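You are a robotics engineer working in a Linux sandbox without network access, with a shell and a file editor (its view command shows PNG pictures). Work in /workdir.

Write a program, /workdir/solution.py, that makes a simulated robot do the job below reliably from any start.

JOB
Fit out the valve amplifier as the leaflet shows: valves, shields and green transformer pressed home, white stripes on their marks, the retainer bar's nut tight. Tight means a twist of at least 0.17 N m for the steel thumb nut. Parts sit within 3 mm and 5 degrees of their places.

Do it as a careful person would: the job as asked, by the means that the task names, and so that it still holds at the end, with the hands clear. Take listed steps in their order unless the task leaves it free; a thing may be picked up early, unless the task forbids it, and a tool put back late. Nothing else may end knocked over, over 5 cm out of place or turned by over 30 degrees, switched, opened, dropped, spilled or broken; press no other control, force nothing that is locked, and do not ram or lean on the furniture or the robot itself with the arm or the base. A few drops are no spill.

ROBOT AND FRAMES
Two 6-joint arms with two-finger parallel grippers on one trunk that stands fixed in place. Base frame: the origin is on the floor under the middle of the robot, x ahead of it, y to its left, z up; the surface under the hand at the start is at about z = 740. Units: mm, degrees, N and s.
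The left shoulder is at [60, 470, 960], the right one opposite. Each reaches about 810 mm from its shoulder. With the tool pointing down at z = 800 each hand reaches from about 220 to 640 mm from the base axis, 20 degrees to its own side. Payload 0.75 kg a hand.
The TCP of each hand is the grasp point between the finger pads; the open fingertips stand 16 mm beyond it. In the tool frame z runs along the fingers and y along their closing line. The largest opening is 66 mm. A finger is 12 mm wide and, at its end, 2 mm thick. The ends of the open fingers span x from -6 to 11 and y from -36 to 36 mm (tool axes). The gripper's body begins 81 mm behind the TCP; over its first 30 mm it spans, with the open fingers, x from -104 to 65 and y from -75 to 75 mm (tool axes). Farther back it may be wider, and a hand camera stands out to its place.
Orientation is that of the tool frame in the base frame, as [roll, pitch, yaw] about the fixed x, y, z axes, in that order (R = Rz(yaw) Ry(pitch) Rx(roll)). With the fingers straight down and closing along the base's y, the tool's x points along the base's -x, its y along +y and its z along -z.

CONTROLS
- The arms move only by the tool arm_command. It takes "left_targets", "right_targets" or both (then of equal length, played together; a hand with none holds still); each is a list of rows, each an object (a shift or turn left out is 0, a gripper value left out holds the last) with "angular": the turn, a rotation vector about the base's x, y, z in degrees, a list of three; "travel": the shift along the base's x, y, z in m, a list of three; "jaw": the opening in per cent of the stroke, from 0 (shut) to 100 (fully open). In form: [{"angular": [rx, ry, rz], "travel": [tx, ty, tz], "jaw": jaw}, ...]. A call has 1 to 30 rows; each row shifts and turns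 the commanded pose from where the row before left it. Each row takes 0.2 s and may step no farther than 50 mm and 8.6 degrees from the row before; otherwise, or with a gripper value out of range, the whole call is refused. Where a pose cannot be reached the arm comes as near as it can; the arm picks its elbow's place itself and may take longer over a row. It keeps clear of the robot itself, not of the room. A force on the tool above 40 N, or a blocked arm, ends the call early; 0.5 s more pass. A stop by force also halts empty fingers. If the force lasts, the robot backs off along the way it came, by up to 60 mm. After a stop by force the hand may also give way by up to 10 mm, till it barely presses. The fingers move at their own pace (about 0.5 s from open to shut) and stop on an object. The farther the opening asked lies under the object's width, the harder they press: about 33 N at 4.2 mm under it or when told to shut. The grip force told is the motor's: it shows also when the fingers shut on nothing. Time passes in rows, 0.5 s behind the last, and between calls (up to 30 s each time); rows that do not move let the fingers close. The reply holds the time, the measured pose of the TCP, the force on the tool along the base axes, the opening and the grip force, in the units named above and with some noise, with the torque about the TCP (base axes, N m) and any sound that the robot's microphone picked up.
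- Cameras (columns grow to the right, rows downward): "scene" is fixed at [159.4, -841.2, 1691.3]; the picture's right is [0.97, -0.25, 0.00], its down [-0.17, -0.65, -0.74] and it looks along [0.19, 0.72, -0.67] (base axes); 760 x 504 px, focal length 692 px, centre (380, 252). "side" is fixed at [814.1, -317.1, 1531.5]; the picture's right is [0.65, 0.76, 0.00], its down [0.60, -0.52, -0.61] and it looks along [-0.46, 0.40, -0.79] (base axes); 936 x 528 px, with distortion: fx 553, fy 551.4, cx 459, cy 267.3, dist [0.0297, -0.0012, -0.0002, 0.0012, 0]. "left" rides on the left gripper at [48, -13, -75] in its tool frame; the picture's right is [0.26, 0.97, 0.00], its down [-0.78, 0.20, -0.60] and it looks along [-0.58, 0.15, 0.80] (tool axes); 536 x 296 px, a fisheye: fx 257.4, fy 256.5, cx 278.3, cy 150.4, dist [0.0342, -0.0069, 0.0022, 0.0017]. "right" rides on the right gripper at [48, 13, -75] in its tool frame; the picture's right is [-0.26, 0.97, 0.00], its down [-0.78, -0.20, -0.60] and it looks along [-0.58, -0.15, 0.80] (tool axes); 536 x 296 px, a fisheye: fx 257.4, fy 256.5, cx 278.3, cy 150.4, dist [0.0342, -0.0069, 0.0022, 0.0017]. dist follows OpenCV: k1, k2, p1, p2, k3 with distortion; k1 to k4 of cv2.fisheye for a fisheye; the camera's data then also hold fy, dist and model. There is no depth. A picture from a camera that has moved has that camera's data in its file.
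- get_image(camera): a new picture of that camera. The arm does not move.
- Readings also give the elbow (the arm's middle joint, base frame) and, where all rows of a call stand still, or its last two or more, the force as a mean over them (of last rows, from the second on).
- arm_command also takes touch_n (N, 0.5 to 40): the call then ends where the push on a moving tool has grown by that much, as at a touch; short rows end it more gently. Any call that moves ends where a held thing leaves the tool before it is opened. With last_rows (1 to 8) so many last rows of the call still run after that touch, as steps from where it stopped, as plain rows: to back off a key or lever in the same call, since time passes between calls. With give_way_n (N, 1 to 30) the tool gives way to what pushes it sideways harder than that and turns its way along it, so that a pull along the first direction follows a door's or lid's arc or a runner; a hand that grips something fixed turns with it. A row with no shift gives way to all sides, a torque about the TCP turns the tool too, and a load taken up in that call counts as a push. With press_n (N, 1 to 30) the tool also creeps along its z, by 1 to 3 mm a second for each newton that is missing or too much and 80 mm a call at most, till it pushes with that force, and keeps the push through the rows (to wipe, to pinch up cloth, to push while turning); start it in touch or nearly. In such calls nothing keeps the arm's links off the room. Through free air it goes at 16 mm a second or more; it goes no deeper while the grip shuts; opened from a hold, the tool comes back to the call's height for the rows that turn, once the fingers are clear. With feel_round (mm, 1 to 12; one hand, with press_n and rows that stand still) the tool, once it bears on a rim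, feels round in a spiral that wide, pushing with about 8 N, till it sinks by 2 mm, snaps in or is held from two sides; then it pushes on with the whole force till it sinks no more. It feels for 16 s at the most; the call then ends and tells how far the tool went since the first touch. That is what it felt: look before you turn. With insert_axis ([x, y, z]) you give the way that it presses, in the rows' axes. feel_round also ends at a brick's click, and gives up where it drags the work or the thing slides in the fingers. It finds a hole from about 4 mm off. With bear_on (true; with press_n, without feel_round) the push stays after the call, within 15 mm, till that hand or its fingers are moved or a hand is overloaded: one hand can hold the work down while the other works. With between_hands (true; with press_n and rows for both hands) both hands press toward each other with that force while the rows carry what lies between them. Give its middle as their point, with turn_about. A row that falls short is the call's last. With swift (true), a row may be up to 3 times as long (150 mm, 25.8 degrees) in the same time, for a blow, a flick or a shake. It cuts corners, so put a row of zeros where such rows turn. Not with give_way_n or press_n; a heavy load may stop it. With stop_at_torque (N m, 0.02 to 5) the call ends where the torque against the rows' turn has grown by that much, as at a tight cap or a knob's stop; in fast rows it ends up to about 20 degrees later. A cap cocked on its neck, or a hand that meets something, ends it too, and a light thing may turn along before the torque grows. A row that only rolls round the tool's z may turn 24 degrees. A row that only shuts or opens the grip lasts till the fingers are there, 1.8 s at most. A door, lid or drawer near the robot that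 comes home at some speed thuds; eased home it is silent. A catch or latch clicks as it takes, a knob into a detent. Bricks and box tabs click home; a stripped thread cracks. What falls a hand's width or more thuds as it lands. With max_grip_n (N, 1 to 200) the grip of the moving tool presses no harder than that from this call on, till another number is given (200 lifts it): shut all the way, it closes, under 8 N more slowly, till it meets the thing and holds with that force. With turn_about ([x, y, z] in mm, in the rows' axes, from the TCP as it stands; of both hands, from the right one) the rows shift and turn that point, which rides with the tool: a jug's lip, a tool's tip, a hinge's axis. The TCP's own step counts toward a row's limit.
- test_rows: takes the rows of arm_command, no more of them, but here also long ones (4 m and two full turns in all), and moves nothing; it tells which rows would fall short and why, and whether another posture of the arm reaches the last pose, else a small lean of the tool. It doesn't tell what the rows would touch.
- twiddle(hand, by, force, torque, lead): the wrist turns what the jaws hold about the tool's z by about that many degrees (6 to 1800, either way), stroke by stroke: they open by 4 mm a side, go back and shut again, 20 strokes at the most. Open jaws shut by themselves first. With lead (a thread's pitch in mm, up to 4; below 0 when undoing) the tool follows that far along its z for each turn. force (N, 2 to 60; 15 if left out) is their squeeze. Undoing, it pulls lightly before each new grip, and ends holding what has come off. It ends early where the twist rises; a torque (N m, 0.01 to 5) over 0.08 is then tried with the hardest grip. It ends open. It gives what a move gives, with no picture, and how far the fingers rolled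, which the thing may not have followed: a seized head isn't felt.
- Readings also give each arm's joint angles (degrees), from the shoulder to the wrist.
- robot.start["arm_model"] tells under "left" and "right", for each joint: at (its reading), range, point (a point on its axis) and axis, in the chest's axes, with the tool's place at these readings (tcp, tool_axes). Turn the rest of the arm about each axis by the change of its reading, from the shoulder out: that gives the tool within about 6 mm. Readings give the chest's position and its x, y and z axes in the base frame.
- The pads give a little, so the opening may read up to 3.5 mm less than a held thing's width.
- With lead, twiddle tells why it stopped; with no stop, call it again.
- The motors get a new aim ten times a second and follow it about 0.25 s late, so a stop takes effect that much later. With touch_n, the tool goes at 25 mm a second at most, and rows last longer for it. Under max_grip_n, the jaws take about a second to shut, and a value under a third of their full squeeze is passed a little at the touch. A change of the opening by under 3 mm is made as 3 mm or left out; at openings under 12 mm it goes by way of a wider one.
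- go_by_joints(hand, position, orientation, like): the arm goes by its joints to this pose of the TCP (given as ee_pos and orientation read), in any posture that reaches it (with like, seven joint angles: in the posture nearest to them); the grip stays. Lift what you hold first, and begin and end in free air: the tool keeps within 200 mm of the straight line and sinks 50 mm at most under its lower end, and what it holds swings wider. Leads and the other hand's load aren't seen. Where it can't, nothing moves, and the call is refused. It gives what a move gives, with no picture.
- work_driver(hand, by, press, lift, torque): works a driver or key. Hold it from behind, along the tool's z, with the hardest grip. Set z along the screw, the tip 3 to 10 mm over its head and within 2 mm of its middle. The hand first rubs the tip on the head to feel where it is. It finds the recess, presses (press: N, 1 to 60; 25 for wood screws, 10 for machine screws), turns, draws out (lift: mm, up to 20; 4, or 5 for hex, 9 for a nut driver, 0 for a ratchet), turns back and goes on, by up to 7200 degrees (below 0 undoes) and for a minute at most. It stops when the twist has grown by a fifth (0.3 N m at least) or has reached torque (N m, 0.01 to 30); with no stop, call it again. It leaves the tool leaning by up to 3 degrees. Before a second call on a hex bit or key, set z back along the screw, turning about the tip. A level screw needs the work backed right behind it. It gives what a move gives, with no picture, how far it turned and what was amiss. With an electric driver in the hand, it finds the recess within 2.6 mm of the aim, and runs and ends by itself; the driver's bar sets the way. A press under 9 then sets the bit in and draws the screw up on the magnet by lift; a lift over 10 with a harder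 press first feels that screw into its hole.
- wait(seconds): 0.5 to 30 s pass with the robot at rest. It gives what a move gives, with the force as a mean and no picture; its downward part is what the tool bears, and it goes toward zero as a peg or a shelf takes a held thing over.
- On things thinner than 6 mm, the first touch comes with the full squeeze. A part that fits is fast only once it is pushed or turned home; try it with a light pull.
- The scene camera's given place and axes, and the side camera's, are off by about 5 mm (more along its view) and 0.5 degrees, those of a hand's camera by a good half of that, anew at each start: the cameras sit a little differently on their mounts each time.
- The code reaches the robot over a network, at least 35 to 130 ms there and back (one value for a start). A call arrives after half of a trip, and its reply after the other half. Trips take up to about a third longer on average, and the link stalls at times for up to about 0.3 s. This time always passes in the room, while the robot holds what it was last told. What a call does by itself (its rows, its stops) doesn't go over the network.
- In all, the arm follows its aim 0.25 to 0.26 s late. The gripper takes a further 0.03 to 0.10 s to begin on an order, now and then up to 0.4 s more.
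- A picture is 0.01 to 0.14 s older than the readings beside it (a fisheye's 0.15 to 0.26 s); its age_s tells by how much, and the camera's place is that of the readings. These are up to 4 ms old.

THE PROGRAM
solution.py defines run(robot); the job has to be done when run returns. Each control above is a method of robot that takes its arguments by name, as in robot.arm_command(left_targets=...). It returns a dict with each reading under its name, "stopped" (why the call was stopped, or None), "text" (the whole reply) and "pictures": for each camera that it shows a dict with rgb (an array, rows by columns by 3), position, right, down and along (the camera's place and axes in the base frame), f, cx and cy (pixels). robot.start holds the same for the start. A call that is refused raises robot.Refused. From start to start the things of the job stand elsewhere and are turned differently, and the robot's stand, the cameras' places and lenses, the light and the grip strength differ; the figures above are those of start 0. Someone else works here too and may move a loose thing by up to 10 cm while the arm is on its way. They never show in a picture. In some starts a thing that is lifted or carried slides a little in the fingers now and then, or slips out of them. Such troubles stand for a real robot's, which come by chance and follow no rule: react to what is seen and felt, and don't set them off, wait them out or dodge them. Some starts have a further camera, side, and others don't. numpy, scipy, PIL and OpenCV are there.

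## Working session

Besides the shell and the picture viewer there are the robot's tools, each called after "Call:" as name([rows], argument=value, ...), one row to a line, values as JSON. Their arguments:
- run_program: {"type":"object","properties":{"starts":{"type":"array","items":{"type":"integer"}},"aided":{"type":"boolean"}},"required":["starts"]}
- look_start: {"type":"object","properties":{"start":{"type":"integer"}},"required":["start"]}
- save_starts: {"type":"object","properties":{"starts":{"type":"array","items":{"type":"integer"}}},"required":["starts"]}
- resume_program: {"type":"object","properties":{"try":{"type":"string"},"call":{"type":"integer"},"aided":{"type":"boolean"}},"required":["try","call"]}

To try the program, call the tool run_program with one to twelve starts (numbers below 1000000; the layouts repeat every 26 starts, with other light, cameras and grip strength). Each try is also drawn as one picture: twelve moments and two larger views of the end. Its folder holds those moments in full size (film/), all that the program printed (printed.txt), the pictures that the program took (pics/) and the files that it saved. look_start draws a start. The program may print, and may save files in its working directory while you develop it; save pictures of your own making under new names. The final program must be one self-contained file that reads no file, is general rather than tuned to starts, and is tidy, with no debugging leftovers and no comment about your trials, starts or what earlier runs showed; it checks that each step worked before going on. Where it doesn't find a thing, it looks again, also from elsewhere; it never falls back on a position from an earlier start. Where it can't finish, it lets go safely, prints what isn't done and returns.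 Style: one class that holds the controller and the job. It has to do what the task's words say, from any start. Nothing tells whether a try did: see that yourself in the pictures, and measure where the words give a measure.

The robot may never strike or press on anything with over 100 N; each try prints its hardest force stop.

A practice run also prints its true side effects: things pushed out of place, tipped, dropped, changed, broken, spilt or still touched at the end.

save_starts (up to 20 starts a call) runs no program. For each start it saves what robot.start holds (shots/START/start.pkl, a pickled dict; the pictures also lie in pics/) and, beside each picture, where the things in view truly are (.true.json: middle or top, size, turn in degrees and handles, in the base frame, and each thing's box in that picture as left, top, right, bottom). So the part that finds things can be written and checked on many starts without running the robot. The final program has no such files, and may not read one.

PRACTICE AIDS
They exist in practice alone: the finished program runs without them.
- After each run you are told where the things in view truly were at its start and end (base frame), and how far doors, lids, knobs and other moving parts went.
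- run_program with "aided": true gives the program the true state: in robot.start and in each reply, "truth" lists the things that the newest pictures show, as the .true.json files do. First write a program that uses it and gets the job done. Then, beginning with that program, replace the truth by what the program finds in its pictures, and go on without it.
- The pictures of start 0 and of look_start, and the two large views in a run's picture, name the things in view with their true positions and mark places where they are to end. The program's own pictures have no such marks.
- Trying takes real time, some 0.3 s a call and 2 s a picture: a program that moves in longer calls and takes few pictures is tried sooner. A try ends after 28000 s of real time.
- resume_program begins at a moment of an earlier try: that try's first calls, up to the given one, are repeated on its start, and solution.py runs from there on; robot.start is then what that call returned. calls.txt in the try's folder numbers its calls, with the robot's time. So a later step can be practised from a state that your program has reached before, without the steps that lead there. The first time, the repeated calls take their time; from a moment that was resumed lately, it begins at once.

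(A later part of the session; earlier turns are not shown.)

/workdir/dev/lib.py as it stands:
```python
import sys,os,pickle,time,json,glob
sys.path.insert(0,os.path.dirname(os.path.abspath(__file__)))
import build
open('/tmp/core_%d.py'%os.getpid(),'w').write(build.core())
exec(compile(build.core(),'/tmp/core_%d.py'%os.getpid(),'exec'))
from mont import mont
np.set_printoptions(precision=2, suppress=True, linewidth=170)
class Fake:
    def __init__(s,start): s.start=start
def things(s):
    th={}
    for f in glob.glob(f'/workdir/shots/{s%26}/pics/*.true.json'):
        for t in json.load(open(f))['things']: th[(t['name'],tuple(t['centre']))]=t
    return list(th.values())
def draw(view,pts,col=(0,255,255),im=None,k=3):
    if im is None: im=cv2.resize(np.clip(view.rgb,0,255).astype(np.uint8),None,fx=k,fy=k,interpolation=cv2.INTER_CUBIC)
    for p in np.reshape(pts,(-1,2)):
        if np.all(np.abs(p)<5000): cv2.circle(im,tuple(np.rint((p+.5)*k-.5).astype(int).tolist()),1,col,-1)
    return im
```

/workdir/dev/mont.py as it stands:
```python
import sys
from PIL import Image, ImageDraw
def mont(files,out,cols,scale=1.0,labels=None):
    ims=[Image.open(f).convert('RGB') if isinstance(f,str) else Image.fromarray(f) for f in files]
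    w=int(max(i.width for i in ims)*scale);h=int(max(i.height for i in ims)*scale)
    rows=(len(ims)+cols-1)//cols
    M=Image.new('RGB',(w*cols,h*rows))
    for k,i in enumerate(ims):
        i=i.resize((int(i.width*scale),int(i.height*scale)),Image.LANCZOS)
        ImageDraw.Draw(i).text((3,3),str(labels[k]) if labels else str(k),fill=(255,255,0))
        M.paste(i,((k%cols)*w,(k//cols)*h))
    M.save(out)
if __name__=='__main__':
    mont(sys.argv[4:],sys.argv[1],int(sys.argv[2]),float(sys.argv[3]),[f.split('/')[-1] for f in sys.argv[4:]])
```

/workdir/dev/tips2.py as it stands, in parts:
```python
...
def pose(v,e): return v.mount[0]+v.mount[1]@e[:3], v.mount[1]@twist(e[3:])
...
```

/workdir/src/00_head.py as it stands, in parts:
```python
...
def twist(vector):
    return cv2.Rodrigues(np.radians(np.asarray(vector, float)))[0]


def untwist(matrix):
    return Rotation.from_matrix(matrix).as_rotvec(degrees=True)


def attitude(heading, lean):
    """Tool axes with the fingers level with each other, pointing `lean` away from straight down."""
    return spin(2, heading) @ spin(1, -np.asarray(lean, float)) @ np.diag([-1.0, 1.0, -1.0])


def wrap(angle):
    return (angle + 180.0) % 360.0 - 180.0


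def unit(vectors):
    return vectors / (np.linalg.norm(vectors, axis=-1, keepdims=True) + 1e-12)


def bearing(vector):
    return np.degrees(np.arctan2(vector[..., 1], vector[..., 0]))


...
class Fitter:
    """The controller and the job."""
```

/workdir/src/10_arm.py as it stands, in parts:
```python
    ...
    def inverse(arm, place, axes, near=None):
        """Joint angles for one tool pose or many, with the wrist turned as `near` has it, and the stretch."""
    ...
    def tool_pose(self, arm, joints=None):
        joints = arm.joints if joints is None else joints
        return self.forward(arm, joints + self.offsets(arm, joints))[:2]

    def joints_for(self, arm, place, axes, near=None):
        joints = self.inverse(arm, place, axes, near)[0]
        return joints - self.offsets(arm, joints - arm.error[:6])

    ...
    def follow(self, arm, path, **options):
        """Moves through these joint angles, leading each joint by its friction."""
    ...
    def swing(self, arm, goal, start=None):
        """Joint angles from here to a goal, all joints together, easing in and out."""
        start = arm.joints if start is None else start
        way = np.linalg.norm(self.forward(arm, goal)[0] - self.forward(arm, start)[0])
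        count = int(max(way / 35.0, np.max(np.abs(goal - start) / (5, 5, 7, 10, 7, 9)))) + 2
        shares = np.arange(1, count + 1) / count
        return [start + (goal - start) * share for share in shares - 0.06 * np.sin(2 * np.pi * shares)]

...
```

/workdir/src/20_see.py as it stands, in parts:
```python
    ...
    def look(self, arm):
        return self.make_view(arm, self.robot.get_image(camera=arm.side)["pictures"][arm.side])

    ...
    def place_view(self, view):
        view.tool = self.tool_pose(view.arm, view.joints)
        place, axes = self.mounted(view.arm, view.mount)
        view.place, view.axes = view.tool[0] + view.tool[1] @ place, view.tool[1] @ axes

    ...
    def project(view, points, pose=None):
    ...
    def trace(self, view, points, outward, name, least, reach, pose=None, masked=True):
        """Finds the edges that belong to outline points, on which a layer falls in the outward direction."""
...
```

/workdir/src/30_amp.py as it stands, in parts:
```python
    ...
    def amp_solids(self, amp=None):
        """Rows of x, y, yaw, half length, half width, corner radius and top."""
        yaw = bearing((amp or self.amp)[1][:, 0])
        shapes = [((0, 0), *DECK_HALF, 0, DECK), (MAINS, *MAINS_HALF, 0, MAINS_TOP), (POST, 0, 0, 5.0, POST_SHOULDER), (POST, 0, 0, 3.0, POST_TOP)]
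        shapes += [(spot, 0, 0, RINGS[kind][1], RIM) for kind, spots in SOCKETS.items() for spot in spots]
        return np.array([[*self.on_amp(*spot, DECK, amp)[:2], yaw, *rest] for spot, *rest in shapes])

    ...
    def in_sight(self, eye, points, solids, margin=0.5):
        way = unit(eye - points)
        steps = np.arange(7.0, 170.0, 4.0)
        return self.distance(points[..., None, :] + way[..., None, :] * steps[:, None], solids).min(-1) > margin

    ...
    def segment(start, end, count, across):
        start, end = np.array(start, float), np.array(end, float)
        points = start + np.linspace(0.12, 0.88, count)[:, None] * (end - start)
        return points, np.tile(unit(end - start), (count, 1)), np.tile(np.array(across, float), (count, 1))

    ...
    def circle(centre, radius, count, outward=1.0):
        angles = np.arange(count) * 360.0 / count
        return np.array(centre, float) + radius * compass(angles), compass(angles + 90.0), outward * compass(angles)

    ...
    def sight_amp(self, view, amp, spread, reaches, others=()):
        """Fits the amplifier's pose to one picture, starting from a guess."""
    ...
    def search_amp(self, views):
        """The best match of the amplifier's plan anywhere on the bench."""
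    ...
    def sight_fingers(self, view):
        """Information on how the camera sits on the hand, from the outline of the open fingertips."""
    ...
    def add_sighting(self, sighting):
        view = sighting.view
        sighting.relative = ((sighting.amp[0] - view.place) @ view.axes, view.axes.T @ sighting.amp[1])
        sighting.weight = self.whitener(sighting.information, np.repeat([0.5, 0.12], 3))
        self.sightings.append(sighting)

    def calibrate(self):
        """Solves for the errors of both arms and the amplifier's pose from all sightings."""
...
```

View /tmp/m.png

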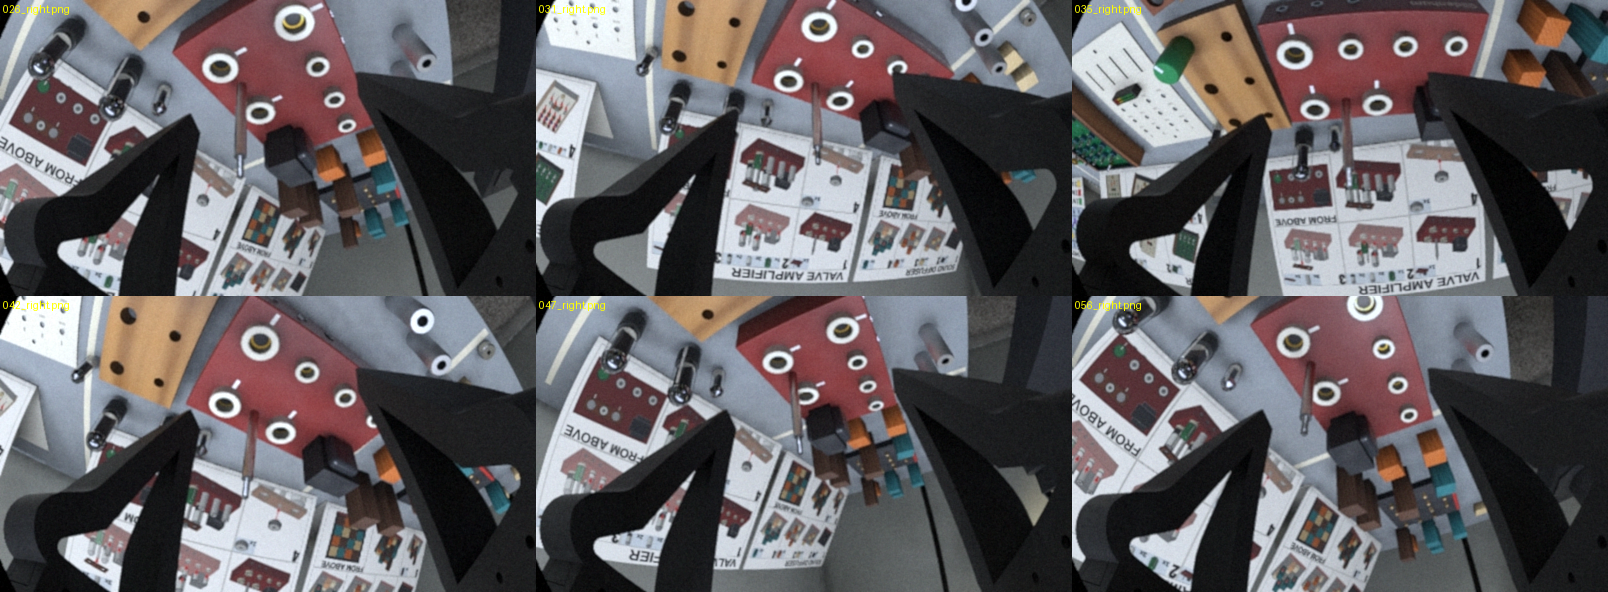

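```bash
cd /workdir; cat > src/40_survey.py <<'E'

    # ---------------------------------------------------------------- the survey

    def park(self, arm):
        self.follow(arm, self.swing(arm, self.joints_for(arm, np.array([370.0, -430.0 * arm.sign, 1080.0]), attitude(0.0, 10.0), arm.joints)))

    def viewpoint(self, arm, target, heading, lean, distance):
        """Joint angles from which the camera has the target above the fingers, leaning no more than needed."""
        outward = bearing(target - arm.shoulder)
        for share in np.linspace(0.0, 1.0, 21):
            axes = attitude(heading + share * wrap(outward - heading), lean + share * (45.0 - lean))
            place = target - axes @ (distance * unit(np.array([-0.36, 0.0, 1.0])) + (48.0, 0.0, -75.0))
            place[2] = max(place[2], 950.0)
            if self.inverse(arm, place, axes)[1] < 565.0:
                return self.joints_for(arm, place, axes)
        return None

    def visit(self, arm, target, heading, lean, distance):
        joints = self.viewpoint(arm, np.array(target, float), heading, lean, distance)
        if joints is None:
            return []
        self.follow(arm, self.swing(arm, joints), rest=2)
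        return [self.look(arm)]

    def survey(self):
        """Looks the bench over with both hands, finds the amplifier and calibrates the arms on it."""
        views = []
        self.park(self.arms["right"])
        for arm in self.arms.values():
            for x, y in ((290, 220), (430, 220), (580, 200), (590, 10), (440, 20), (290, 10)):
                views += self.visit(arm, (x, -y * arm.sign, TABLE), 15.0 * arm.sign, -8.0, 330.0)
            own = [view for view in views if view.arm is arm]
            for view in own[::2]:
                self.sight_fingers(view)
            self.amp = self.search_amp(own)
            outward = bearing(self.amp[0] - arm.shoulder)
            for turn, lean, distance in ((40, 0, 260), (30, 30, 230), (-30, 30, 230), (-50, 0, 260)):
                views += self.visit(arm, self.amp[0], outward - turn * arm.sign, lean, distance)
            self.park(arm)
            for view in (view for view in views if view.arm is arm):
                self.place_view(view)
                sighting = self.sight_amp(view, self.search_amp([view]), (10, 3), (6, 3, 2, 1.5))
                if sighting.share > 0.6 and sighting.count > 70 and np.linalg.norm(sighting.amp[0] - self.amp[0]) < 60:
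                    self.add_sighting(sighting)
        self.calibrate()
        self.calibrate()
        for view in views:
            self.place_view(view)
        return views
E
cat > dev/harness.py <<'E'
import pickle, time, traceback, os
np.set_printoptions(precision=2, suppress=True, linewidth=170)
class Spy:
    def __init__(s, robot, first=0):
        s.r = robot; s.start = robot.start; s.Refused = robot.Refused; s.n = first; s.log = []; s.truth = robot.start.get('truth')
    def __getattr__(s, name):
        def call(**kw):
            o = getattr(s.r, name)(**kw); s.n += 1
            if o.get('truth'): s.truth = o['truth']
            s.log.append((s.n, name, kw, {k: v for k, v in o.items() if k != 'pictures'}))
            return o
        return call
def slim(F, views):
    for v in views:
        v.layers = {}
def dump(F, name, **extra):
    d = {k: v for k, v in F.__dict__.items() if k != 'robot'}
    class P(pickle.Pickler):
        def reducer_override(self, o):
            if type(o) is Record and hasattr(o, 'layers'):
                st = dict(o.__dict__); st['layers'] = {}; st['rgb'] = None if not getattr(o, 'keep', True) else o.rgb.astype(np.float16)
                return Record, (), st
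            return NotImplemented
    P(open(name + '.pkl', 'wb')).dump(dict(state=d, call=F.robot.n, **extra))
    print('dump', name, 'call', F.robot.n, 't', F.reply['t'])
def load(robot, path):
    d = pickle.load(open(path, 'rb')); F = Fitter.__new__(Fitter); F.__dict__.update(d['state']); F.robot = Spy(robot, d['call'])
    for v in list(d.get('views', [])) + [s.view for s in F.sightings]:
        if v.rgb is not None: v.rgb = v.rgb.astype(np.float32)
    return F, d
E
cat > dev/e1.py <<'E'
def run(robot):
    F = Fitter(Spy(robot)); t = time.time()
    views = F.survey()
    print('amp', F.amp[0], bearing(F.amp[1][:, 0]), len(F.sightings), F.calibrate().std(), time.time() - t)
    for a in F.arms.values(): print(a.error)
    dump(F, 'survey', views=views, log=F.robot.log)
    print(os.getcwd(), os.path.exists('/workdir/dev'))
E
cat > dev/build.py <<'E'
import glob,sys,os
root=os.path.dirname(os.path.abspath(__file__))+'/..'
def core(): return ''.join(open(f).read() for f in sorted(glob.glob(root+'/src/[0-8]*.py')))
if __name__=='__main__':
    tail=open(root+'/dev/harness.py').read()+''.join(open(f).read() for f in sys.argv[1:]) if len(sys.argv)>1 else open(root+'/src/99_run.py').read()
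    open(root+'/solution.py','w').write(core().rstrip()+'\n\n\n'+tail)
    compile(open(root+'/solution.py').read(),'solution.py','exec')
E
python3 dev/build.py dev/e1.py
cat > /tmp/t.py <<'E'
import sys; sys.path.insert(0,'/workdir/dev')
from lib import *
F=Fitter(Fake(pickle.load(open('shots/0/start.pkl','rb'))))
for arm in F.arms.values():
    for x, y in ((290, 220), (430, 220), (580, 200), (590, 10), (440, 20), (290, 10)):
        j=F.viewpoint(arm,np.array((x,-y*arm.sign,TABLE)),15*arm.sign,-8,330); p,A=F.tool_pose(arm,j); print(j,p,A[:,2])
    a=np.array([500,57,790.]); outward=bearing(a-arm.shoulder)
    for turn, lean, distance in ((40, 0, 260), (30, 30, 230), (-30, 30, 230), (-50, 0, 260)):
        j=F.viewpoint(arm,a,outward-turn*arm.sign,lean,distance); p,A=F.tool_pose(arm,j); print(j,p,A[:,2])
E
python3 /tmp/t.py
```

```text
[ 47.62  -2.1  107.94   4.36  80.94  31.68] [260.65 227.86 982.08] [-0.13  0.04 -0.99]
[34.15 17.61 81.53  2.62 88.42 18.91] [400.65 227.86 982.08] [-0.13  0.04 -0.99]
[29.08 30.59 62.38 -0.52 84.48 11.63] [509.04 222.36 972.36] [ 0.04 -0.01 -1.  ]
[45.78 37.32 56.47 -5.41 71.27 20.16] [477.71  66.43 950.  ] [ 0.24 -0.12 -0.96]
[54.15 33.78 56.95 -1.39 87.07 32.23] [371.01  47.83 972.36] [ 0.04 -0.02 -1.  ]
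[63.65 32.71 57.26  6.02 95.3  48.93] [260.65  17.86 982.08] [-0.13  0.04 -0.99]
[48.85 35.77 57.96 -5.58 79.17 38.37] [435.15  69.83 951.28] [ 0.15 -0.03 -0.99]
[ 55.97  20.32  88.61 -25.88  51.1   55.65] [405.95  79.04 950.  ] [ 0.49 -0.11 -0.87]
[ 30.4   20.32  88.61  25.88  51.1  -55.65] [472.06 149.47 950.  ] [ 0.14 -0.48 -0.87]
[ 35.69  34.84  60.09   8.13  77.19 -46.26] [488.29 128.44 950.  ] [ 0.03 -0.19 -0.98]
[ 47.62  -2.1  107.94   4.36  80.94  31.68] [ 260.65 -227.86  982.08] [-0.13 -0.04 -0.99]
[34.15 17.61 81.53  2.62 88.42 18.91] [ 400.65 -227.86  982.08] [-0.13 -0.04 -0.99]
[29.08 30.59 62.38 -0.52 84.48 11.63] [ 509.04 -222.36  972.36] [ 0.04  0.01 -1.  ]
[45.78 37.32 56.47 -5.41 71.27 20.16] [477.71 -66.43 950.  ] [ 0.24  0.12 -0.96]
[54.15 33.78 56.95 -1.39 87.07 32.23] [371.01 -47.83 972.36] [ 0.04  0.02 -1.  ]
[63.65 32.71 57.26  6.02 95.3  48.93] [260.65 -17.86 982.08] [-0.13 -0.04 -0.99]
[ 56.85  35.83  60.55 -11.06  63.75  29.87] [411.85   5.82 950.  ] [ 0.33  0.19 -0.92]
[ 60.92  36.95  60.8  -22.03  60.53  48.02] [409.31  23.74 950.  ] [ 0.47  0.17 -0.87]
[ 39.36  36.95  60.8   22.03  60.53 -48.02] [483.46 -38.17 950.  ] [ 0.09  0.49 -0.87]
[ 41.96  37.8   57.08  13.19  66.57 -36.46] [473.86 -41.52 950.  ] [ 0.1   0.37 -0.92]
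```

Call:
run_program(starts=[0,1,4,6], aided=true)

```text
start 0: the program ran to its end; ended at 63 s after 43 calls; force stops 0; side effects: none; picture: runs/007_start0/film.png
truly, at the start (base frame, mm): valve amplifier middle [461.0, 57.0, 822.0], turned -93.0 degrees; retainer bar middle [317.0, -125.0, 756.0], turned -80.0 degrees; large valve middle [610.0, -66.0, 787.0], turned -35.0 degrees; large valve middle [622.0, -154.0, 787.0], turned 85.0 degrees; small valve middle [604.0, -13.0, 768.0], turned -164.0 degrees; small valve middle [271.0, -24.0, 768.0], turned -52.0 degrees; small valve middle [561.0, -206.0, 768.0], turned 65.0 degrees; green transformer middle [393.0, -161.0, 781.0], turned -65.0 degrees; valve shield middle [309.0, 85.0, 773.0], turned 87.0 degrees; valve shield middle [326.0, 140.0, 773.0], turned -177.0 degrees; valve shield middle [342.0, 202.0, 773.0], turned 31.0 degrees; steel thumb nut middle [263.0, 230.0, 747.0], turned -92.0 degrees; orange block middle [410.0, 263.0, 765.0], turned -94.0 degrees; short cream block middle [330.0, 263.0, 752.0], turned -90.0 degrees; wooden rest middle [317.0, -125.0, 746.0], turned 10.0 degrees; teal block middle [410.0, 337.0, 777.0], turned -98.0 degrees
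truly, at the end (base frame, mm): valve amplifier middle [461.0, 57.0, 822.0], turned -93.0 degrees; retainer bar middle [317.0, -125.0, 756.0], turned -80.0 degrees; large valve middle [610.0, -66.0, 787.0], turned -35.0 degrees; large valve middle [622.0, -154.0, 787.0], turned 85.0 degrees; small valve middle [604.0, -13.0, 768.0], turned -164.0 degrees; small valve middle [271.0, -24.0, 768.0], turned -52.0 degrees; small valve middle [561.0, -206.0, 768.0], turned 65.0 degrees; green transformer middle [393.0, -161.0, 781.0], turned -65.0 degrees; valve shield middle [309.0, 85.0, 773.0], turned 87.0 degrees; valve shield middle [326.0, 140.0, 773.0], turned -177.0 degrees; valve shield middle [342.0, 202.0, 773.0], turned 31.0 degrees; steel thumb nut middle [263.0, 230.0, 747.0], turned -92.0 degrees; teal block middle [410.0, 337.0, 777.0], turned -98.0 degrees; tall brown block middle [490.0, 337.0, 790.0], turned -97.0 degrees; short cream block middle [330.0, 337.0, 752.0], turned -97.0 degrees; dowelled board middle [480.0, 480.0, 755.0], turned -90.0 degrees
amp [455.66  55.77 790.5 ] -93.21516083944294 16 1.9062623185650658 102.35006809234619
[-1.09 -0.44  0.25  3.13  0.99  3.36 -0.42 -0.23 -0.71 -0.89 -0.09 -5.95 -0.17  0.    0.04]
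[ 0.44  0.12  0.   -1.86  1.86  0.06 -0.27  0.2   0.35 -0.43  1.4   2.13 -0.16  0.22 -0.01]
dump survey call 43 t 63.0
/workdir/runs/007_start0 True

start 1: the program ran to its end; ended at 65 s after 43 calls; force stops 0; side effects: none; picture: runs/007_start1/film.png
truly, at the start (base frame, mm): valve amplifier middle [495.0, 150.0, 822.0], turned 76.0 degrees; retainer bar middle [312.0, -110.0, 756.0], turned -100.0 degrees; large valve middle [468.0, -111.0, 798.0], turned -125.0 degrees; large valve middle [543.0, -111.0, 798.0], turned -40.0 degrees; small valve middle [356.0, 67.0, 768.0], turned 139.0 degrees; small valve middle [377.0, -154.0, 768.0], turned 110.0 degrees; small valve middle [555.0, 6.0, 751.0], turned -25.0 degrees; green transformer middle [614.0, -61.0, 770.0], turned 165.0 degrees; valve shield middle [304.0, 124.0, 773.0], turned -176.0 degrees; valve shield middle [309.0, 38.0, 773.0], turned -170.0 degrees; valve shield middle [304.0, 202.0, 773.0], turned -27.0 degrees; steel thumb nut middle [359.0, 255.0, 747.0], turned -136.0 degrees; orange block middle [410.0, 313.0, 765.0], turned -94.0 degrees; orange block middle [490.0, 313.0, 765.0], turned -88.0 degrees; tall brown block middle [490.0, 387.0, 790.0], turned -97.0 degrees; teal block middle [410.0, 387.0, 777.0], turned -98.0 degrees
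truly, at the end (base frame, mm): valve amplifier middle [495.0, 150.0, 822.0], turned 76.0 degrees; retainer bar middle [312.0, -110.0, 756.0], turned -100.0 degrees; large valve middle [468.0, -111.0, 798.0], turned -125.0 degrees; large valve middle [543.0, -111.0, 798.0], turned -40.0 degrees; small valve middle [356.0, 67.0, 768.0], turned 139.0 degrees; small valve middle [377.0, -154.0, 768.0], turned 110.0 degrees; small valve middle [555.0, 6.0, 751.0], turned -25.0 degrees; green transformer middle [614.0, -61.0, 770.0], turned 165.0 degrees; valve shield middle [304.0, 124.0, 773.0], turned -176.0 degrees; valve shield middle [309.0, 38.0, 773.0], turned -170.0 degrees; valve shield middle [304.0, 202.0, 773.0], turned -27.0 degrees; steel thumb nut middle [359.0, 255.0, 747.0], turned -136.0 degrees; teal block middle [410.0, 387.0, 777.0], turned -98.0 degrees; tall brown block middle [490.0, 387.0, 790.0], turned -97.0 degrees; short cream block middle [330.0, 387.0, 752.0], turned -97.0 degrees; orange block middle [410.0, 313.0, 765.0], turned -94.0 degrees
amp [496.4  157.07 790.5 ] 76.31713787535276 15 3.9928758707080445 100.53535199165344
[-0.17 -0.11  0.7  -1.97  0.21  1.35  1.12 -0.85  0.07 -2.41  2.43  1.37 -0.39  0.03  0.33]
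[-0.09  0.47 -0.92  1.43 -0.96  0.91 -0.66 -0.15  0.05  0.86  0.88 -2.53  0.12  0.06  0.05]
dump survey call 43 t 65.1
/workdir/runs/007_start1 True

start 4: the program ran to its end; ended at 65 s after 43 calls; force stops 0; side effects: none; picture: runs/007_start4/film.png
truly, at the start (base frame, mm): valve amplifier middle [443.0, 32.0, 822.0], turned -89.0 degrees; retainer bar middle [311.0, -213.0, 756.0], turned -95.0 degrees; large valve middle [577.0, -50.0, 787.0], turned -12.0 degrees; large valve middle [623.0, -200.0, 787.0], turned -35.0 degrees; small valve middle [573.0, 5.0, 768.0], turned -175.0 degrees; small valve middle [323.0, -129.0, 750.0], turned -164.0 degrees; small valve middle [269.0, -30.0, 768.0], turned 47.0 degrees; green transformer middle [390.0, -205.0, 781.0], turned -69.0 degrees; valve shield middle [338.0, -73.0, 773.0], turned 17.0 degrees; valve shield middle [306.0, 76.0, 773.0], turned -37.0 degrees; valve shield middle [318.0, 21.0, 773.0], turned 84.0 degrees; steel thumb nut middle [285.0, -86.0, 747.0], turned 180.0 degrees; orange block middle [410.0, 213.0, 765.0], turned -94.0 degrees; short cream block middle [330.0, 213.0, 752.0], turned -90.0 degrees; teal block middle [410.0, 287.0, 777.0], turned -98.0 degrees; orange block middle [490.0, 213.0, 765.0], turned -88.0 degrees
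truly, at the end (base frame, mm): valve amplifier middle [443.0, 32.0, 822.0], turned -89.0 degrees; retainer bar middle [311.0, -213.0, 756.0], turned -95.0 degrees; large valve middle [577.0, -50.0, 787.0], turned -12.0 degrees; large valve middle [623.0, -200.0, 787.0], turned -35.0 degrees; small valve middle [573.0, 5.0, 768.0], turned -175.0 degrees; small valve middle [323.0, -129.0, 750.0], turned -164.0 degrees; small valve middle [269.0, -30.0, 768.0], turned 47.0 degrees; green transformer middle [390.0, -205.0, 781.0], turned -69.0 degrees; valve shield middle [338.0, -73.0, 773.0], turned 17.0 degrees; valve shield middle [306.0, 76.0, 773.0], turned -37.0 degrees; valve shield middle [318.0, 21.0, 773.0], turned 84.0 degrees; steel thumb nut middle [285.0, -86.0, 747.0], turned 180.0 degrees; teal block middle [410.0, 287.0, 777.0], turned -98.0 degrees; teal block middle [410.0, 573.0, 777.0], turned -89.0 degrees; tall brown block middle [490.0, 287.0, 790.0], turned -97.0 degrees; dowelled board middle [480.0, 430.0, 755.0], turned -90.0 degrees
amp [442.83  35.16 790.5 ] -88.17435824212434 17 1.5356974452448344 105.20897793769836
[-0.65 -0.31  0.39  0.14  0.84 -3.15 -0.69  0.49  0.63 -1.63 -2.76  3.55 -0.03 -0.18 -0.24]
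[ 1.34  0.11 -0.21 -1.73 -1.78 -1.39 -0.29 -0.07 -0.09  1.08  0.05  1.02 -0.09  0.02 -0.16]
dump survey call 43 t 64.9
/workdir/runs/007_start4 True

start 6: the program ran to its end; ended at 65 s after 43 calls; force stops 0; side effects: none; picture: runs/007_start6/film.png
truly, at the start (base frame, mm): valve amplifier middle [526.0, 155.0, 822.0], turned -85.0 degrees; retainer bar middle [341.0, -123.0, 756.0], turned -88.0 degrees; large valve middle [647.0, 65.0, 787.0], turned 175.0 degrees; large valve middle [313.0, 41.0, 787.0], turned -3.0 degrees; small valve middle [611.0, -5.0, 750.0], turned 80.0 degrees; small valve middle [406.0, -135.0, 750.0], turned 92.0 degrees; small valve middle [394.0, -23.0, 751.0], turned 39.0 degrees; green transformer middle [449.0, -80.0, 781.0], turned -73.0 degrees; valve shield middle [368.0, 260.0, 773.0], turned 15.0 degrees; valve shield middle [349.0, 184.0, 773.0], turned 149.0 degrees; valve shield middle [403.0, 75.0, 773.0], turned 41.0 degrees; steel thumb nut middle [362.0, 26.0, 747.0], turned 74.0 degrees; wooden rest middle [341.0, -123.0, 746.0], turned 2.0 degrees; valve rack middle [528.0, -61.0, 751.0], turned -98.0 degrees; short cream block middle [380.0, 313.0, 752.0], turned -90.0 degrees; orange block middle [460.0, 313.0, 765.0], turned -94.0 degrees
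truly, at the end (base frame, mm): valve amplifier middle [526.0, 155.0, 822.0], turned -85.0 degrees; retainer bar middle [341.0, -123.0, 756.0], turned -88.0 degrees; large valve middle [647.0, 65.0, 787.0], turned 175.0 degrees; large valve middle [313.0, 41.0, 787.0], turned -3.0 degrees; small valve middle [611.0, -5.0, 750.0], turned 80.0 degrees; small valve middle [406.0, -135.0, 750.0], turned 92.0 degrees; small valve middle [394.0, -23.0, 751.0], turned 39.0 degrees; green transformer middle [449.0, -80.0, 781.0], turned -73.0 degrees; valve shield middle [368.0, 260.0, 773.0], turned 15.0 degrees; valve shield middle [349.0, 184.0, 773.0], turned 149.0 degrees; valve shield middle [403.0, 75.0, 773.0], turned 41.0 degrees; steel thumb nut middle [362.0, 26.0, 747.0], turned 74.0 degrees; teal block middle [460.0, 387.0, 777.0], turned -98.0 degrees; short cream block middle [380.0, 387.0, 752.0], turned -97.0 degrees; tall brown block middle [540.0, 387.0, 790.0], turned -97.0 degrees; orange block middle [460.0, 313.0, 765.0], turned -94.0 degrees
amp [527.23 151.24 790.5 ] -85.23116190833579 15 1.3073057315416836 103.85601902008057
[ 1.52  0.    0.13 -3.22 -1.59  0.96 -0.8   0.42  0.72  0.14 -1.85 -2.93 -0.01  0.06 -0.04]
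[ 0.32  0.68 -0.32 -2.52  0.64 -1.01 -1.04 -0.1   0.68  1.87 -1.3   7.43 -0.1  -0.06  0.1 ]
dump survey call 43 t 64.8
/workdir/runs/007_start6 True
```

```bash
cd /workdir; cat >> dev/lib.py <<'E'
exec(open(os.path.dirname(os.path.abspath(__file__))+'/harness.py').read())
def get(path):
    F,d=load(Fake({}),path); return F,d
E
cat > /tmp/t.py <<'E'
import sys; sys.path.insert(0,'/workdir/dev')
from lib import *
for s in (1,0):
    F,d=get(f'runs/007_start{s}/survey.pkl'); r=F.calibrate(); R=r[-6*len(F.sightings):].reshape(-1,6)
    for g,x in zip(F.sightings,R):
        v=g.view; place, axes = v.place + v.axes @ g.relative[0], v.axes @ g.relative[1]
        print(v.arm.side,[i for i,u in enumerate(d['views']) if u is v],round(g.share,2),g.count,x,place-F.amp[0],untwist(axes@F.amp[1].T))
F,d=get(f'runs/007_start1/survey.pkl')
mont([np.clip(v.rgb,0,255).astype(np.uint8) for v in d['views']],'/tmp/m.png',4,.9)
E
python3 /tmp/t.py
```

```text
Traceback (most recent call last):
  File "/tmp/t.py", line 4, in <module>
    F,d=get(f'runs/007_start{s}/survey.pkl'); r=F.calibrate(); R=r[-6*len(F.sightings):].reshape(-1,6)
        ~~~^^^^^^^^^^^^^^^^^^^^^^^^^^^^^^^^^
  File "/workdir/dev/lib.py", line 22, in get
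    F,d=load(Fake({}),path); return F,d
        ~~~~^^^^^^^^^^^^^^^
  File "<string>", line 27, in load
  File "<string>", line 5, in __init__
AttributeError: 'Fake' object has no attribute 'Refused'
```

View /tmp/m.png

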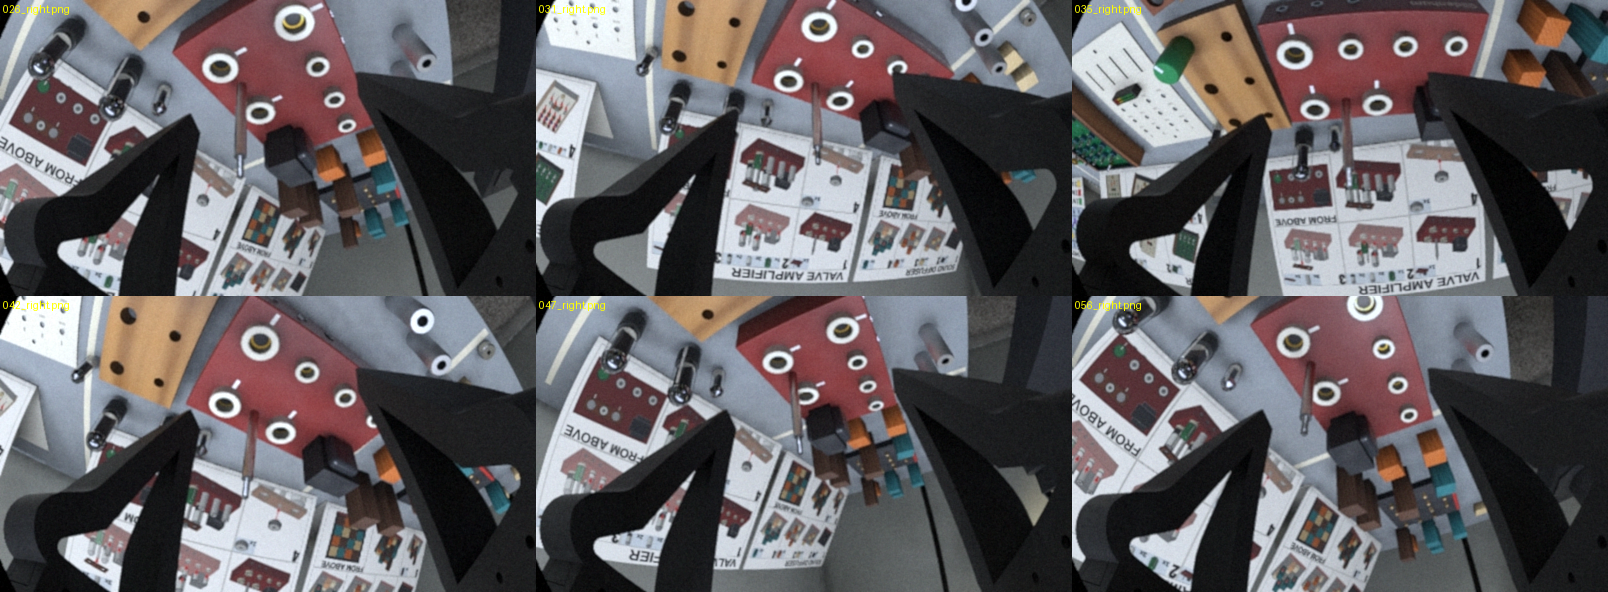

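```bash
cd /workdir; sed -i 's/^class Fake:/class Fake:\n    Refused=Exception/' dev/lib.py; python3 /tmp/t.py
```

```text
left [0] 0.76 204 [ 1.65  0.14  0.41 -4.    2.65 -0.5 ] [ 1.06  0.01 -0.15] [-0.64  0.41 -0.2 ]
left [1] 0.83 194 [-1.51  1.17  0.71 -1.88  6.09 -1.25] [-0.81  0.6   0.62] [-0.41  1.26 -0.24]
left [2] 0.89 186 [ 0.22  0.69  0.01  4.42 11.44  1.57] [0.11 0.35 0.01] [0.79 2.9  0.22]
left [3] 0.9 188 [-0.26  0.01  1.64  2.68 16.8   1.65] [-0.13  0.    0.92] [0.41 3.38 0.05]
left [4] 0.85 175 [-1.56 -1.15  0.57 -5.11  4.23 -0.31] [-0.81 -0.62  0.43] [-0.86  1.13 -0.18]
left [5] 0.75 127 [-5.64 -0.91 -0.43 -3.24 -0.08 -0.67] [-4.16 -1.07  2.03] [-0.94  0.57 -0.34]
left [6] 0.88 208 [ 0.86  1.46 -3.09  1.58  9.26  1.3 ] [ 0.44  0.74 -1.72] [0.27 1.6  0.36]
left [7] 0.82 205 [ 0.02 -0.35 -1.07 -4.05  7.08 -0.96] [ 0.01 -0.17 -0.57] [-0.57  1.11 -0.13]
left [8] 0.87 198 [ 0.48  0.32 -0.42 -3.84  9.1  -1.76] [ 0.24  0.15 -0.23] [-0.55  1.55 -0.6 ]
left [9] 0.85 212 [-0.5  -1.65  1.58  1.45 13.38  1.42] [-0.25 -0.83  0.83] [ 0.26  2.74 -0.  ]
right [15] 0.85 144 [-4.96 -0.2   0.07 -0.59 -1.01 -0.5 ] [-3.77 -0.92  2.18] [-0.38  0.3  -0.16]
right [16] 0.86 226 [-0.98 -2.22  3.16 -0.52  1.66  2.66] [-0.52 -1.16  1.83] [-0.11  0.4   0.34]
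right [17] 0.79 197 [1.21 0.16 0.15 0.31 3.41 5.04] [0.64 0.1  0.02] [0.06 0.5  0.82]
right [18] 0.89 228 [ 8.66  2.13 -4.39  0.88 -1.1  -0.53] [ 4.5   1.97 -3.51] [ 0.54 -0.23  0.13]
right [19] 0.82 212 [ 7.73  2.09 -3.29  0.65  0.83  0.15] [ 4.22  2.53 -3.63] [ 0.63 -0.02  0.28]
left [1] 0.89 127 [ 0.93  1.13  4.87 -2.29 -9.82  0.49] [0.47 0.6  4.18] [-0.43 -5.69  0.24]
left [2] 0.83 96 [-0.86  0.5  -0.14  3.16 -8.15  0.24] [-0.45  0.35  0.19] [ 0.67 -2.06  0.33]
left [3] 0.9 104 [ 0.55 -0.3   0.33  0.29 -2.73 -0.42] [ 0.31 -0.16  0.11] [ 0.05 -0.68  0.05]
left [4] 0.91 289 [-0.3  -0.25 -0.11 -0.54  3.73 -0.41] [-0.15 -0.12 -0.05] [-0.09  0.58 -0.08]
left [5] 0.94 276 [-3.12 -0.91 -0.   -0.76  3.78 -0.02] [-1.71 -0.44  0.28] [-0.1   0.66 -0.02]
left [6] 0.81 222 [ 0.55  0.51 -0.06  0.04  3.33  0.2 ] [ 0.28  0.26 -0.04] [0.01 0.49 0.02]
left [7] 0.69 149 [ 0.47  1.04  0.98 -0.25  4.16 -0.71] [0.25 0.52 0.5 ] [-0.03  0.69 -0.13]
left [8] 0.82 169 [-0.31 -2.23 -0.34  0.73 -0.17  0.3 ] [-0.16 -1.24 -0.46] [ 0.04 -0.06  0.06]
left [9] 0.9 194 [-1.64 -2.31 -0.11  3.9  -5.55  0.95] [-0.82 -1.19 -0.18] [ 0.6  -1.02  0.22]
right [13] 0.94 130 [-1.9  -1.76  2.4  -2.43  0.12 -0.25] [-0.98 -0.98  1.57] [-0.67  0.26 -0.21]
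right [14] 0.93 174 [ 3.66  0.78 -0.62  4.2  -0.56  0.62] [ 1.94  0.5  -0.82] [ 0.82 -0.36  0.2 ]
right [15] 0.94 250 [-0.47 -0.69  6.32 -0.01  0.61 -0.45] [-0.26 -0.35  3.57] [ 0.1   0.23 -0.01]
right [16] 0.96 257 [ 0.19 -0.66 -0.3  -1.5   1.27 -0.42] [ 0.09 -0.33 -0.16] [-0.22  0.2  -0.08]
right [17] 0.91 223 [-0.44  0.38  2.51 -0.62  1.61  0.4 ] [-0.23  0.19  1.29] [-0.08  0.24  0.05]
right [18] 0.93 156 [ 0.1   0.46 -0.64 -1.78 -2.43 -0.45] [ 0.05  0.25 -0.39] [-0.26 -0.4  -0.18]
right [19] 0.91 223 [ 0.82  1.17  0.3   0.64 -1.05  0.06] [0.41 0.6  0.12] [ 0.1  -0.19 -0.01]
```

View /tmp/m.png

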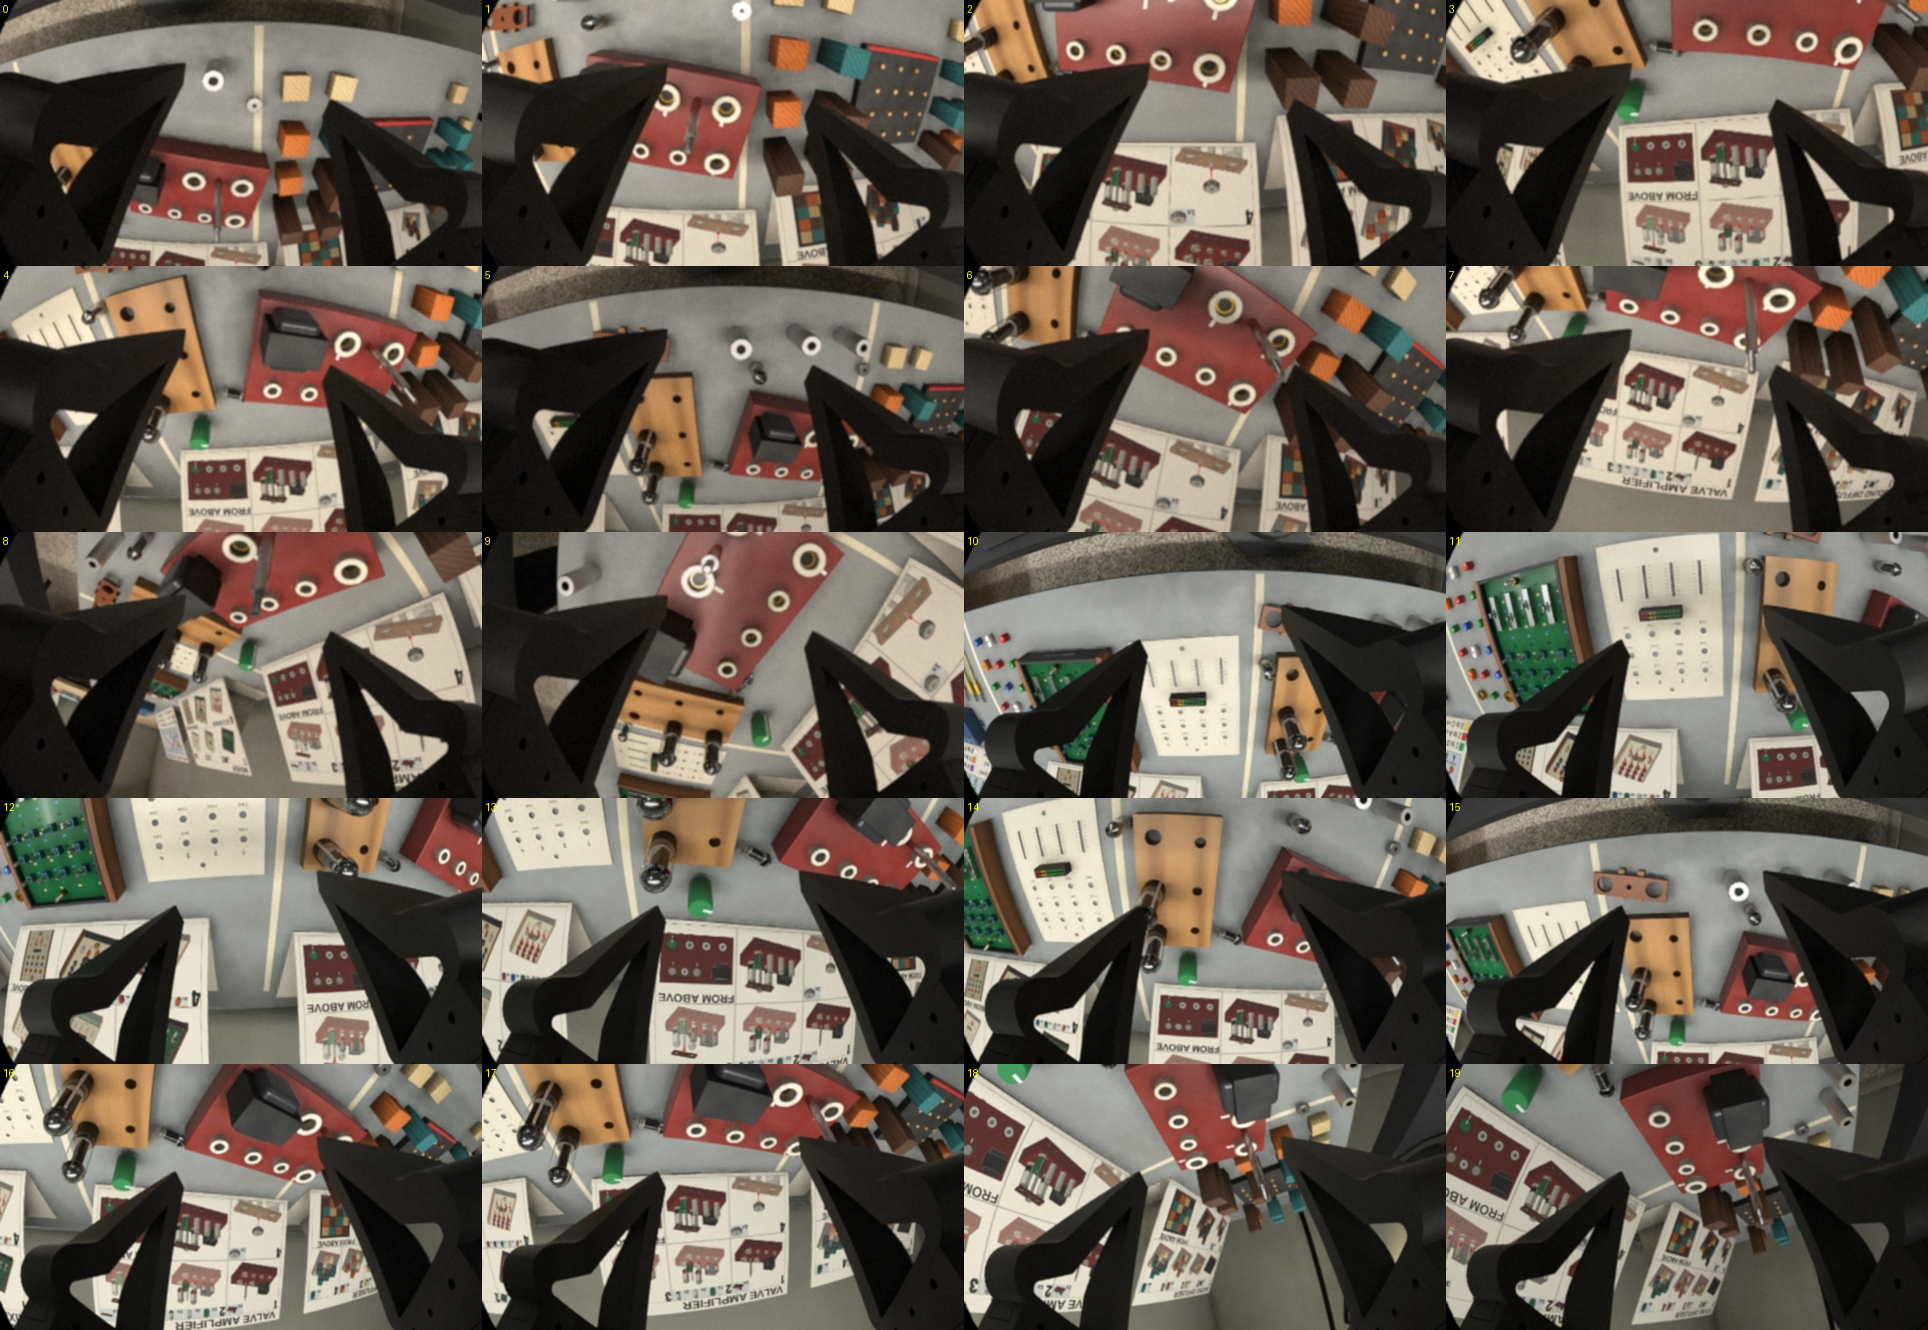

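```bash
cd /workdir; cat > dev/ba_amp.py <<'E'
from lib import *
import lib
from scipy.optimize import least_squares
from scipy.sparse import lil_matrix
Fs=[get(p) for p in sys.argv[1:]]
spots=[(k,s) for k,ss in SOCKETS.items() for s in ss]
names=[f'{c}{i}' for i in range(6) for c in 'xy']+['bi','bo','si','so','hb','hs','mw','mh']+['r+x','r-x','r+y','r-y','l+x','l-x','l+y','l-y']
m0=np.array([c for k,s in spots for c in s]+[*RINGS['large'],*RINGS['small'],RIM-DECK,RIM-DECK,2.5,.3]+[111,111,74,74]*2,float)
def model(m,eye):
    F=Fitter; E=[]
    for i,(k,_) in enumerate(spots):
        x,y=m[2*i:2*i+2]; big=k!='small'; ri,ro=m[12:14] if big else m[14:16]; h=m[16] if big else m[17]
        E.append((*F.circle((x,y,h),ro,20),'white',.1)); E.append((*F.circle((x,y,h),ri,14,-1.),'white',.1))
        for side in (-1,1) if big else (): E.append((*F.segment((x+m[18]*side,y-25,m[19]),(x+m[18]*side,y-35,m[19]),4,(side,0,0)),'white',.1))
    for j,out in enumerate(((1,0,0),(-1,0,0),(0,1,0),(0,-1,0))):
        half=np.append(DECK_HALF,0)*(1-np.abs(out)); facing=(eye-np.append(DECK_HALF,0)*out)@out
        if facing<0: c=m[20+j]*np.array(out); E.append((*F.segment(c-1.2*half,c+1.2*half,int(half.sum()/3),out),'red',.08))
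        elif facing>25: c=m[24+j]*np.array(out); E.append((*F.segment(c-1.2*half,c+1.2*half,int(half.sum()/3),out),'light',.02))
    return E
S=[]
for F,d in Fs:
    for g in F.sightings:
        v=g.view; F.place_view(v); S.append(Record(F=F,v=v,pose=(v.place+v.axes@g.relative[0],v.axes@g.relative[1]),eye=(v.place-F.amp[0])@F.amp[1]))
m=m0.copy()
for it in range(3):
    H=np.diag(1/np.r_[[1.]*12,[1]*4,3,3,1,.2,[2]*8]**2); b=H@(m0-m); tot=[]
    for s in S:
        F,v=s.F,s.v; p,A=s.pose; E=model(m,s.eye); P=np.vstack([e[0] for e in E])
        tr=[F.trace(v,p+e[0]@A.T,(e[1]@A.T,e[2]@A.T),e[3],e[4],2.5) for e in E]; f,n,ok,_=(np.concatenate(c) for c in zip(*tr))
        ok&=F.in_sight(v.place,p+P@A.T,F.amp_solids()[1:],2)
        def res(mm,x):
            PP=np.vstack([e[0] for e in model(mm,s.eye)]); return (((F.project(v,p+x[:3]+PP@(twist(x[3:])@A).T)-f)*n).sum(1))[ok]
        r=res(m,np.zeros(6)); Jm=np.column_stack([(res(m+e,np.zeros(6))-r)/.01 for e in .01*np.eye(len(m))]); Jx=np.column_stack([(res(m,e)-r)/.01 for e in .01*np.eye(6)])
        w=1/(.3**2+r**2/2); tot+=list(r)
        pr=np.r_[p-F.amp[0],untwist(A@F.amp[1].T)]; Wp=np.diag(1/np.r_[2,2,2,.3,.3,.3]**2)
        s.Hx=Jx.T@(Jx*w[:,None])+Wp; s.Hxm=Jx.T@(Jm*w[:,None]); s.bx=-Jx.T@(w*r)-Wp@pr
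        H+=Jm.T@(Jm*w[:,None])-s.Hxm.T@np.linalg.solve(s.Hx,s.Hxm); b+=-Jm.T@(w*r)-s.Hxm.T@np.linalg.solve(s.Hx,s.bx)
    dm=np.linalg.solve(H,b); m+=dm
    for s in S:
        x=np.linalg.solve(s.Hx,s.bx-s.Hxm@dm); s.pose=(s.pose[0]+x[:3],twist(x[3:])@s.pose[1])
    print(np.median(np.abs(tot)),dict(zip(names,m.round(2).tolist())))
print(np.sqrt(np.diag(np.linalg.inv(H))))
print(np.std([untwist(s.pose[1]@s.F.amp[1].T) for s in S],0))
E
python3 dev/ba_amp.py runs/007_start*/survey.pkl
```

```text
0.2652147114224718 {'x0': 79.71, 'y0': -41.23, 'x1': 73.76, 'y1': 40.75, 'x2': -0.11, 'y2': 40.75, 'x3': 25.89, 'y3': -41.28, 'x4': -25.99, 'y4': -41.27, 'x5': -77.91, 'y5': -41.27, 'bi': 9.79, 'bo': 17.51, 'si': 6.34, 'so': 11.69, 'hb': 12.68, 'hs': 12.79, 'mw': 2.48, 'mh': 1.04, 'r+x': 111.18, 'r-x': 111.3, 'r+y': 74.29, 'r-y': 73.77, 'l+x': 110.63, 'l-x': 110.53, 'l+y': 74.02, 'l-y': 73.23}
0.22481732069911362 {'x0': 79.55, 'y0': -41.25, 'x1': 73.63, 'y1': 40.47, 'x2': -0.08, 'y2': 40.49, 'x3': 25.8, 'y3': -41.3, 'x4': -25.95, 'y4': -41.3, 'x5': -77.78, 'y5': -41.3, 'bi': 9.78, 'bo': 17.46, 'si': 6.31, 'so': 11.67, 'hb': 13.27, 'hs': 13.41, 'mw': 2.46, 'mh': 1.48, 'r+x': 111.11, 'r-x': 111.35, 'r+y': 74.41, 'r-y': 73.7, 'l+x': 110.31, 'l-x': 110.29, 'l+y': 73.92, 'l-y': 72.83}
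0.2057839482985803 {'x0': 79.47, 'y0': -41.24, 'x1': 73.57, 'y1': 40.35, 'x2': -0.06, 'y2': 40.36, 'x3': 25.77, 'y3': -41.3, 'x4': -25.93, 'y4': -41.3, 'x5': -77.71, 'y5': -41.29, 'bi': 9.77, 'bo': 17.44, 'si': 6.3, 'so': 11.66, 'hb': 13.6, 'hs': 13.73, 'mw': 2.46, 'mh': 1.75, 'r+x': 111.07, 'r-x': 111.38, 'r+y': 74.49, 'r-y': 73.68, 'l+x': 110.1, 'l-x': 110.17, 'l+y': 73.83, 'l-y': 72.63}
[0.22 0.21 0.22 0.22 0.21 0.22 0.21 0.21 0.21 0.21 0.22 0.21 0.01 0.02 0.01 0.01 0.04 0.05 0.02 0.06 0.23 0.23 0.24 0.21 0.24 0.23 0.24 0.21]
[0.23 0.24 0.1 ]
```

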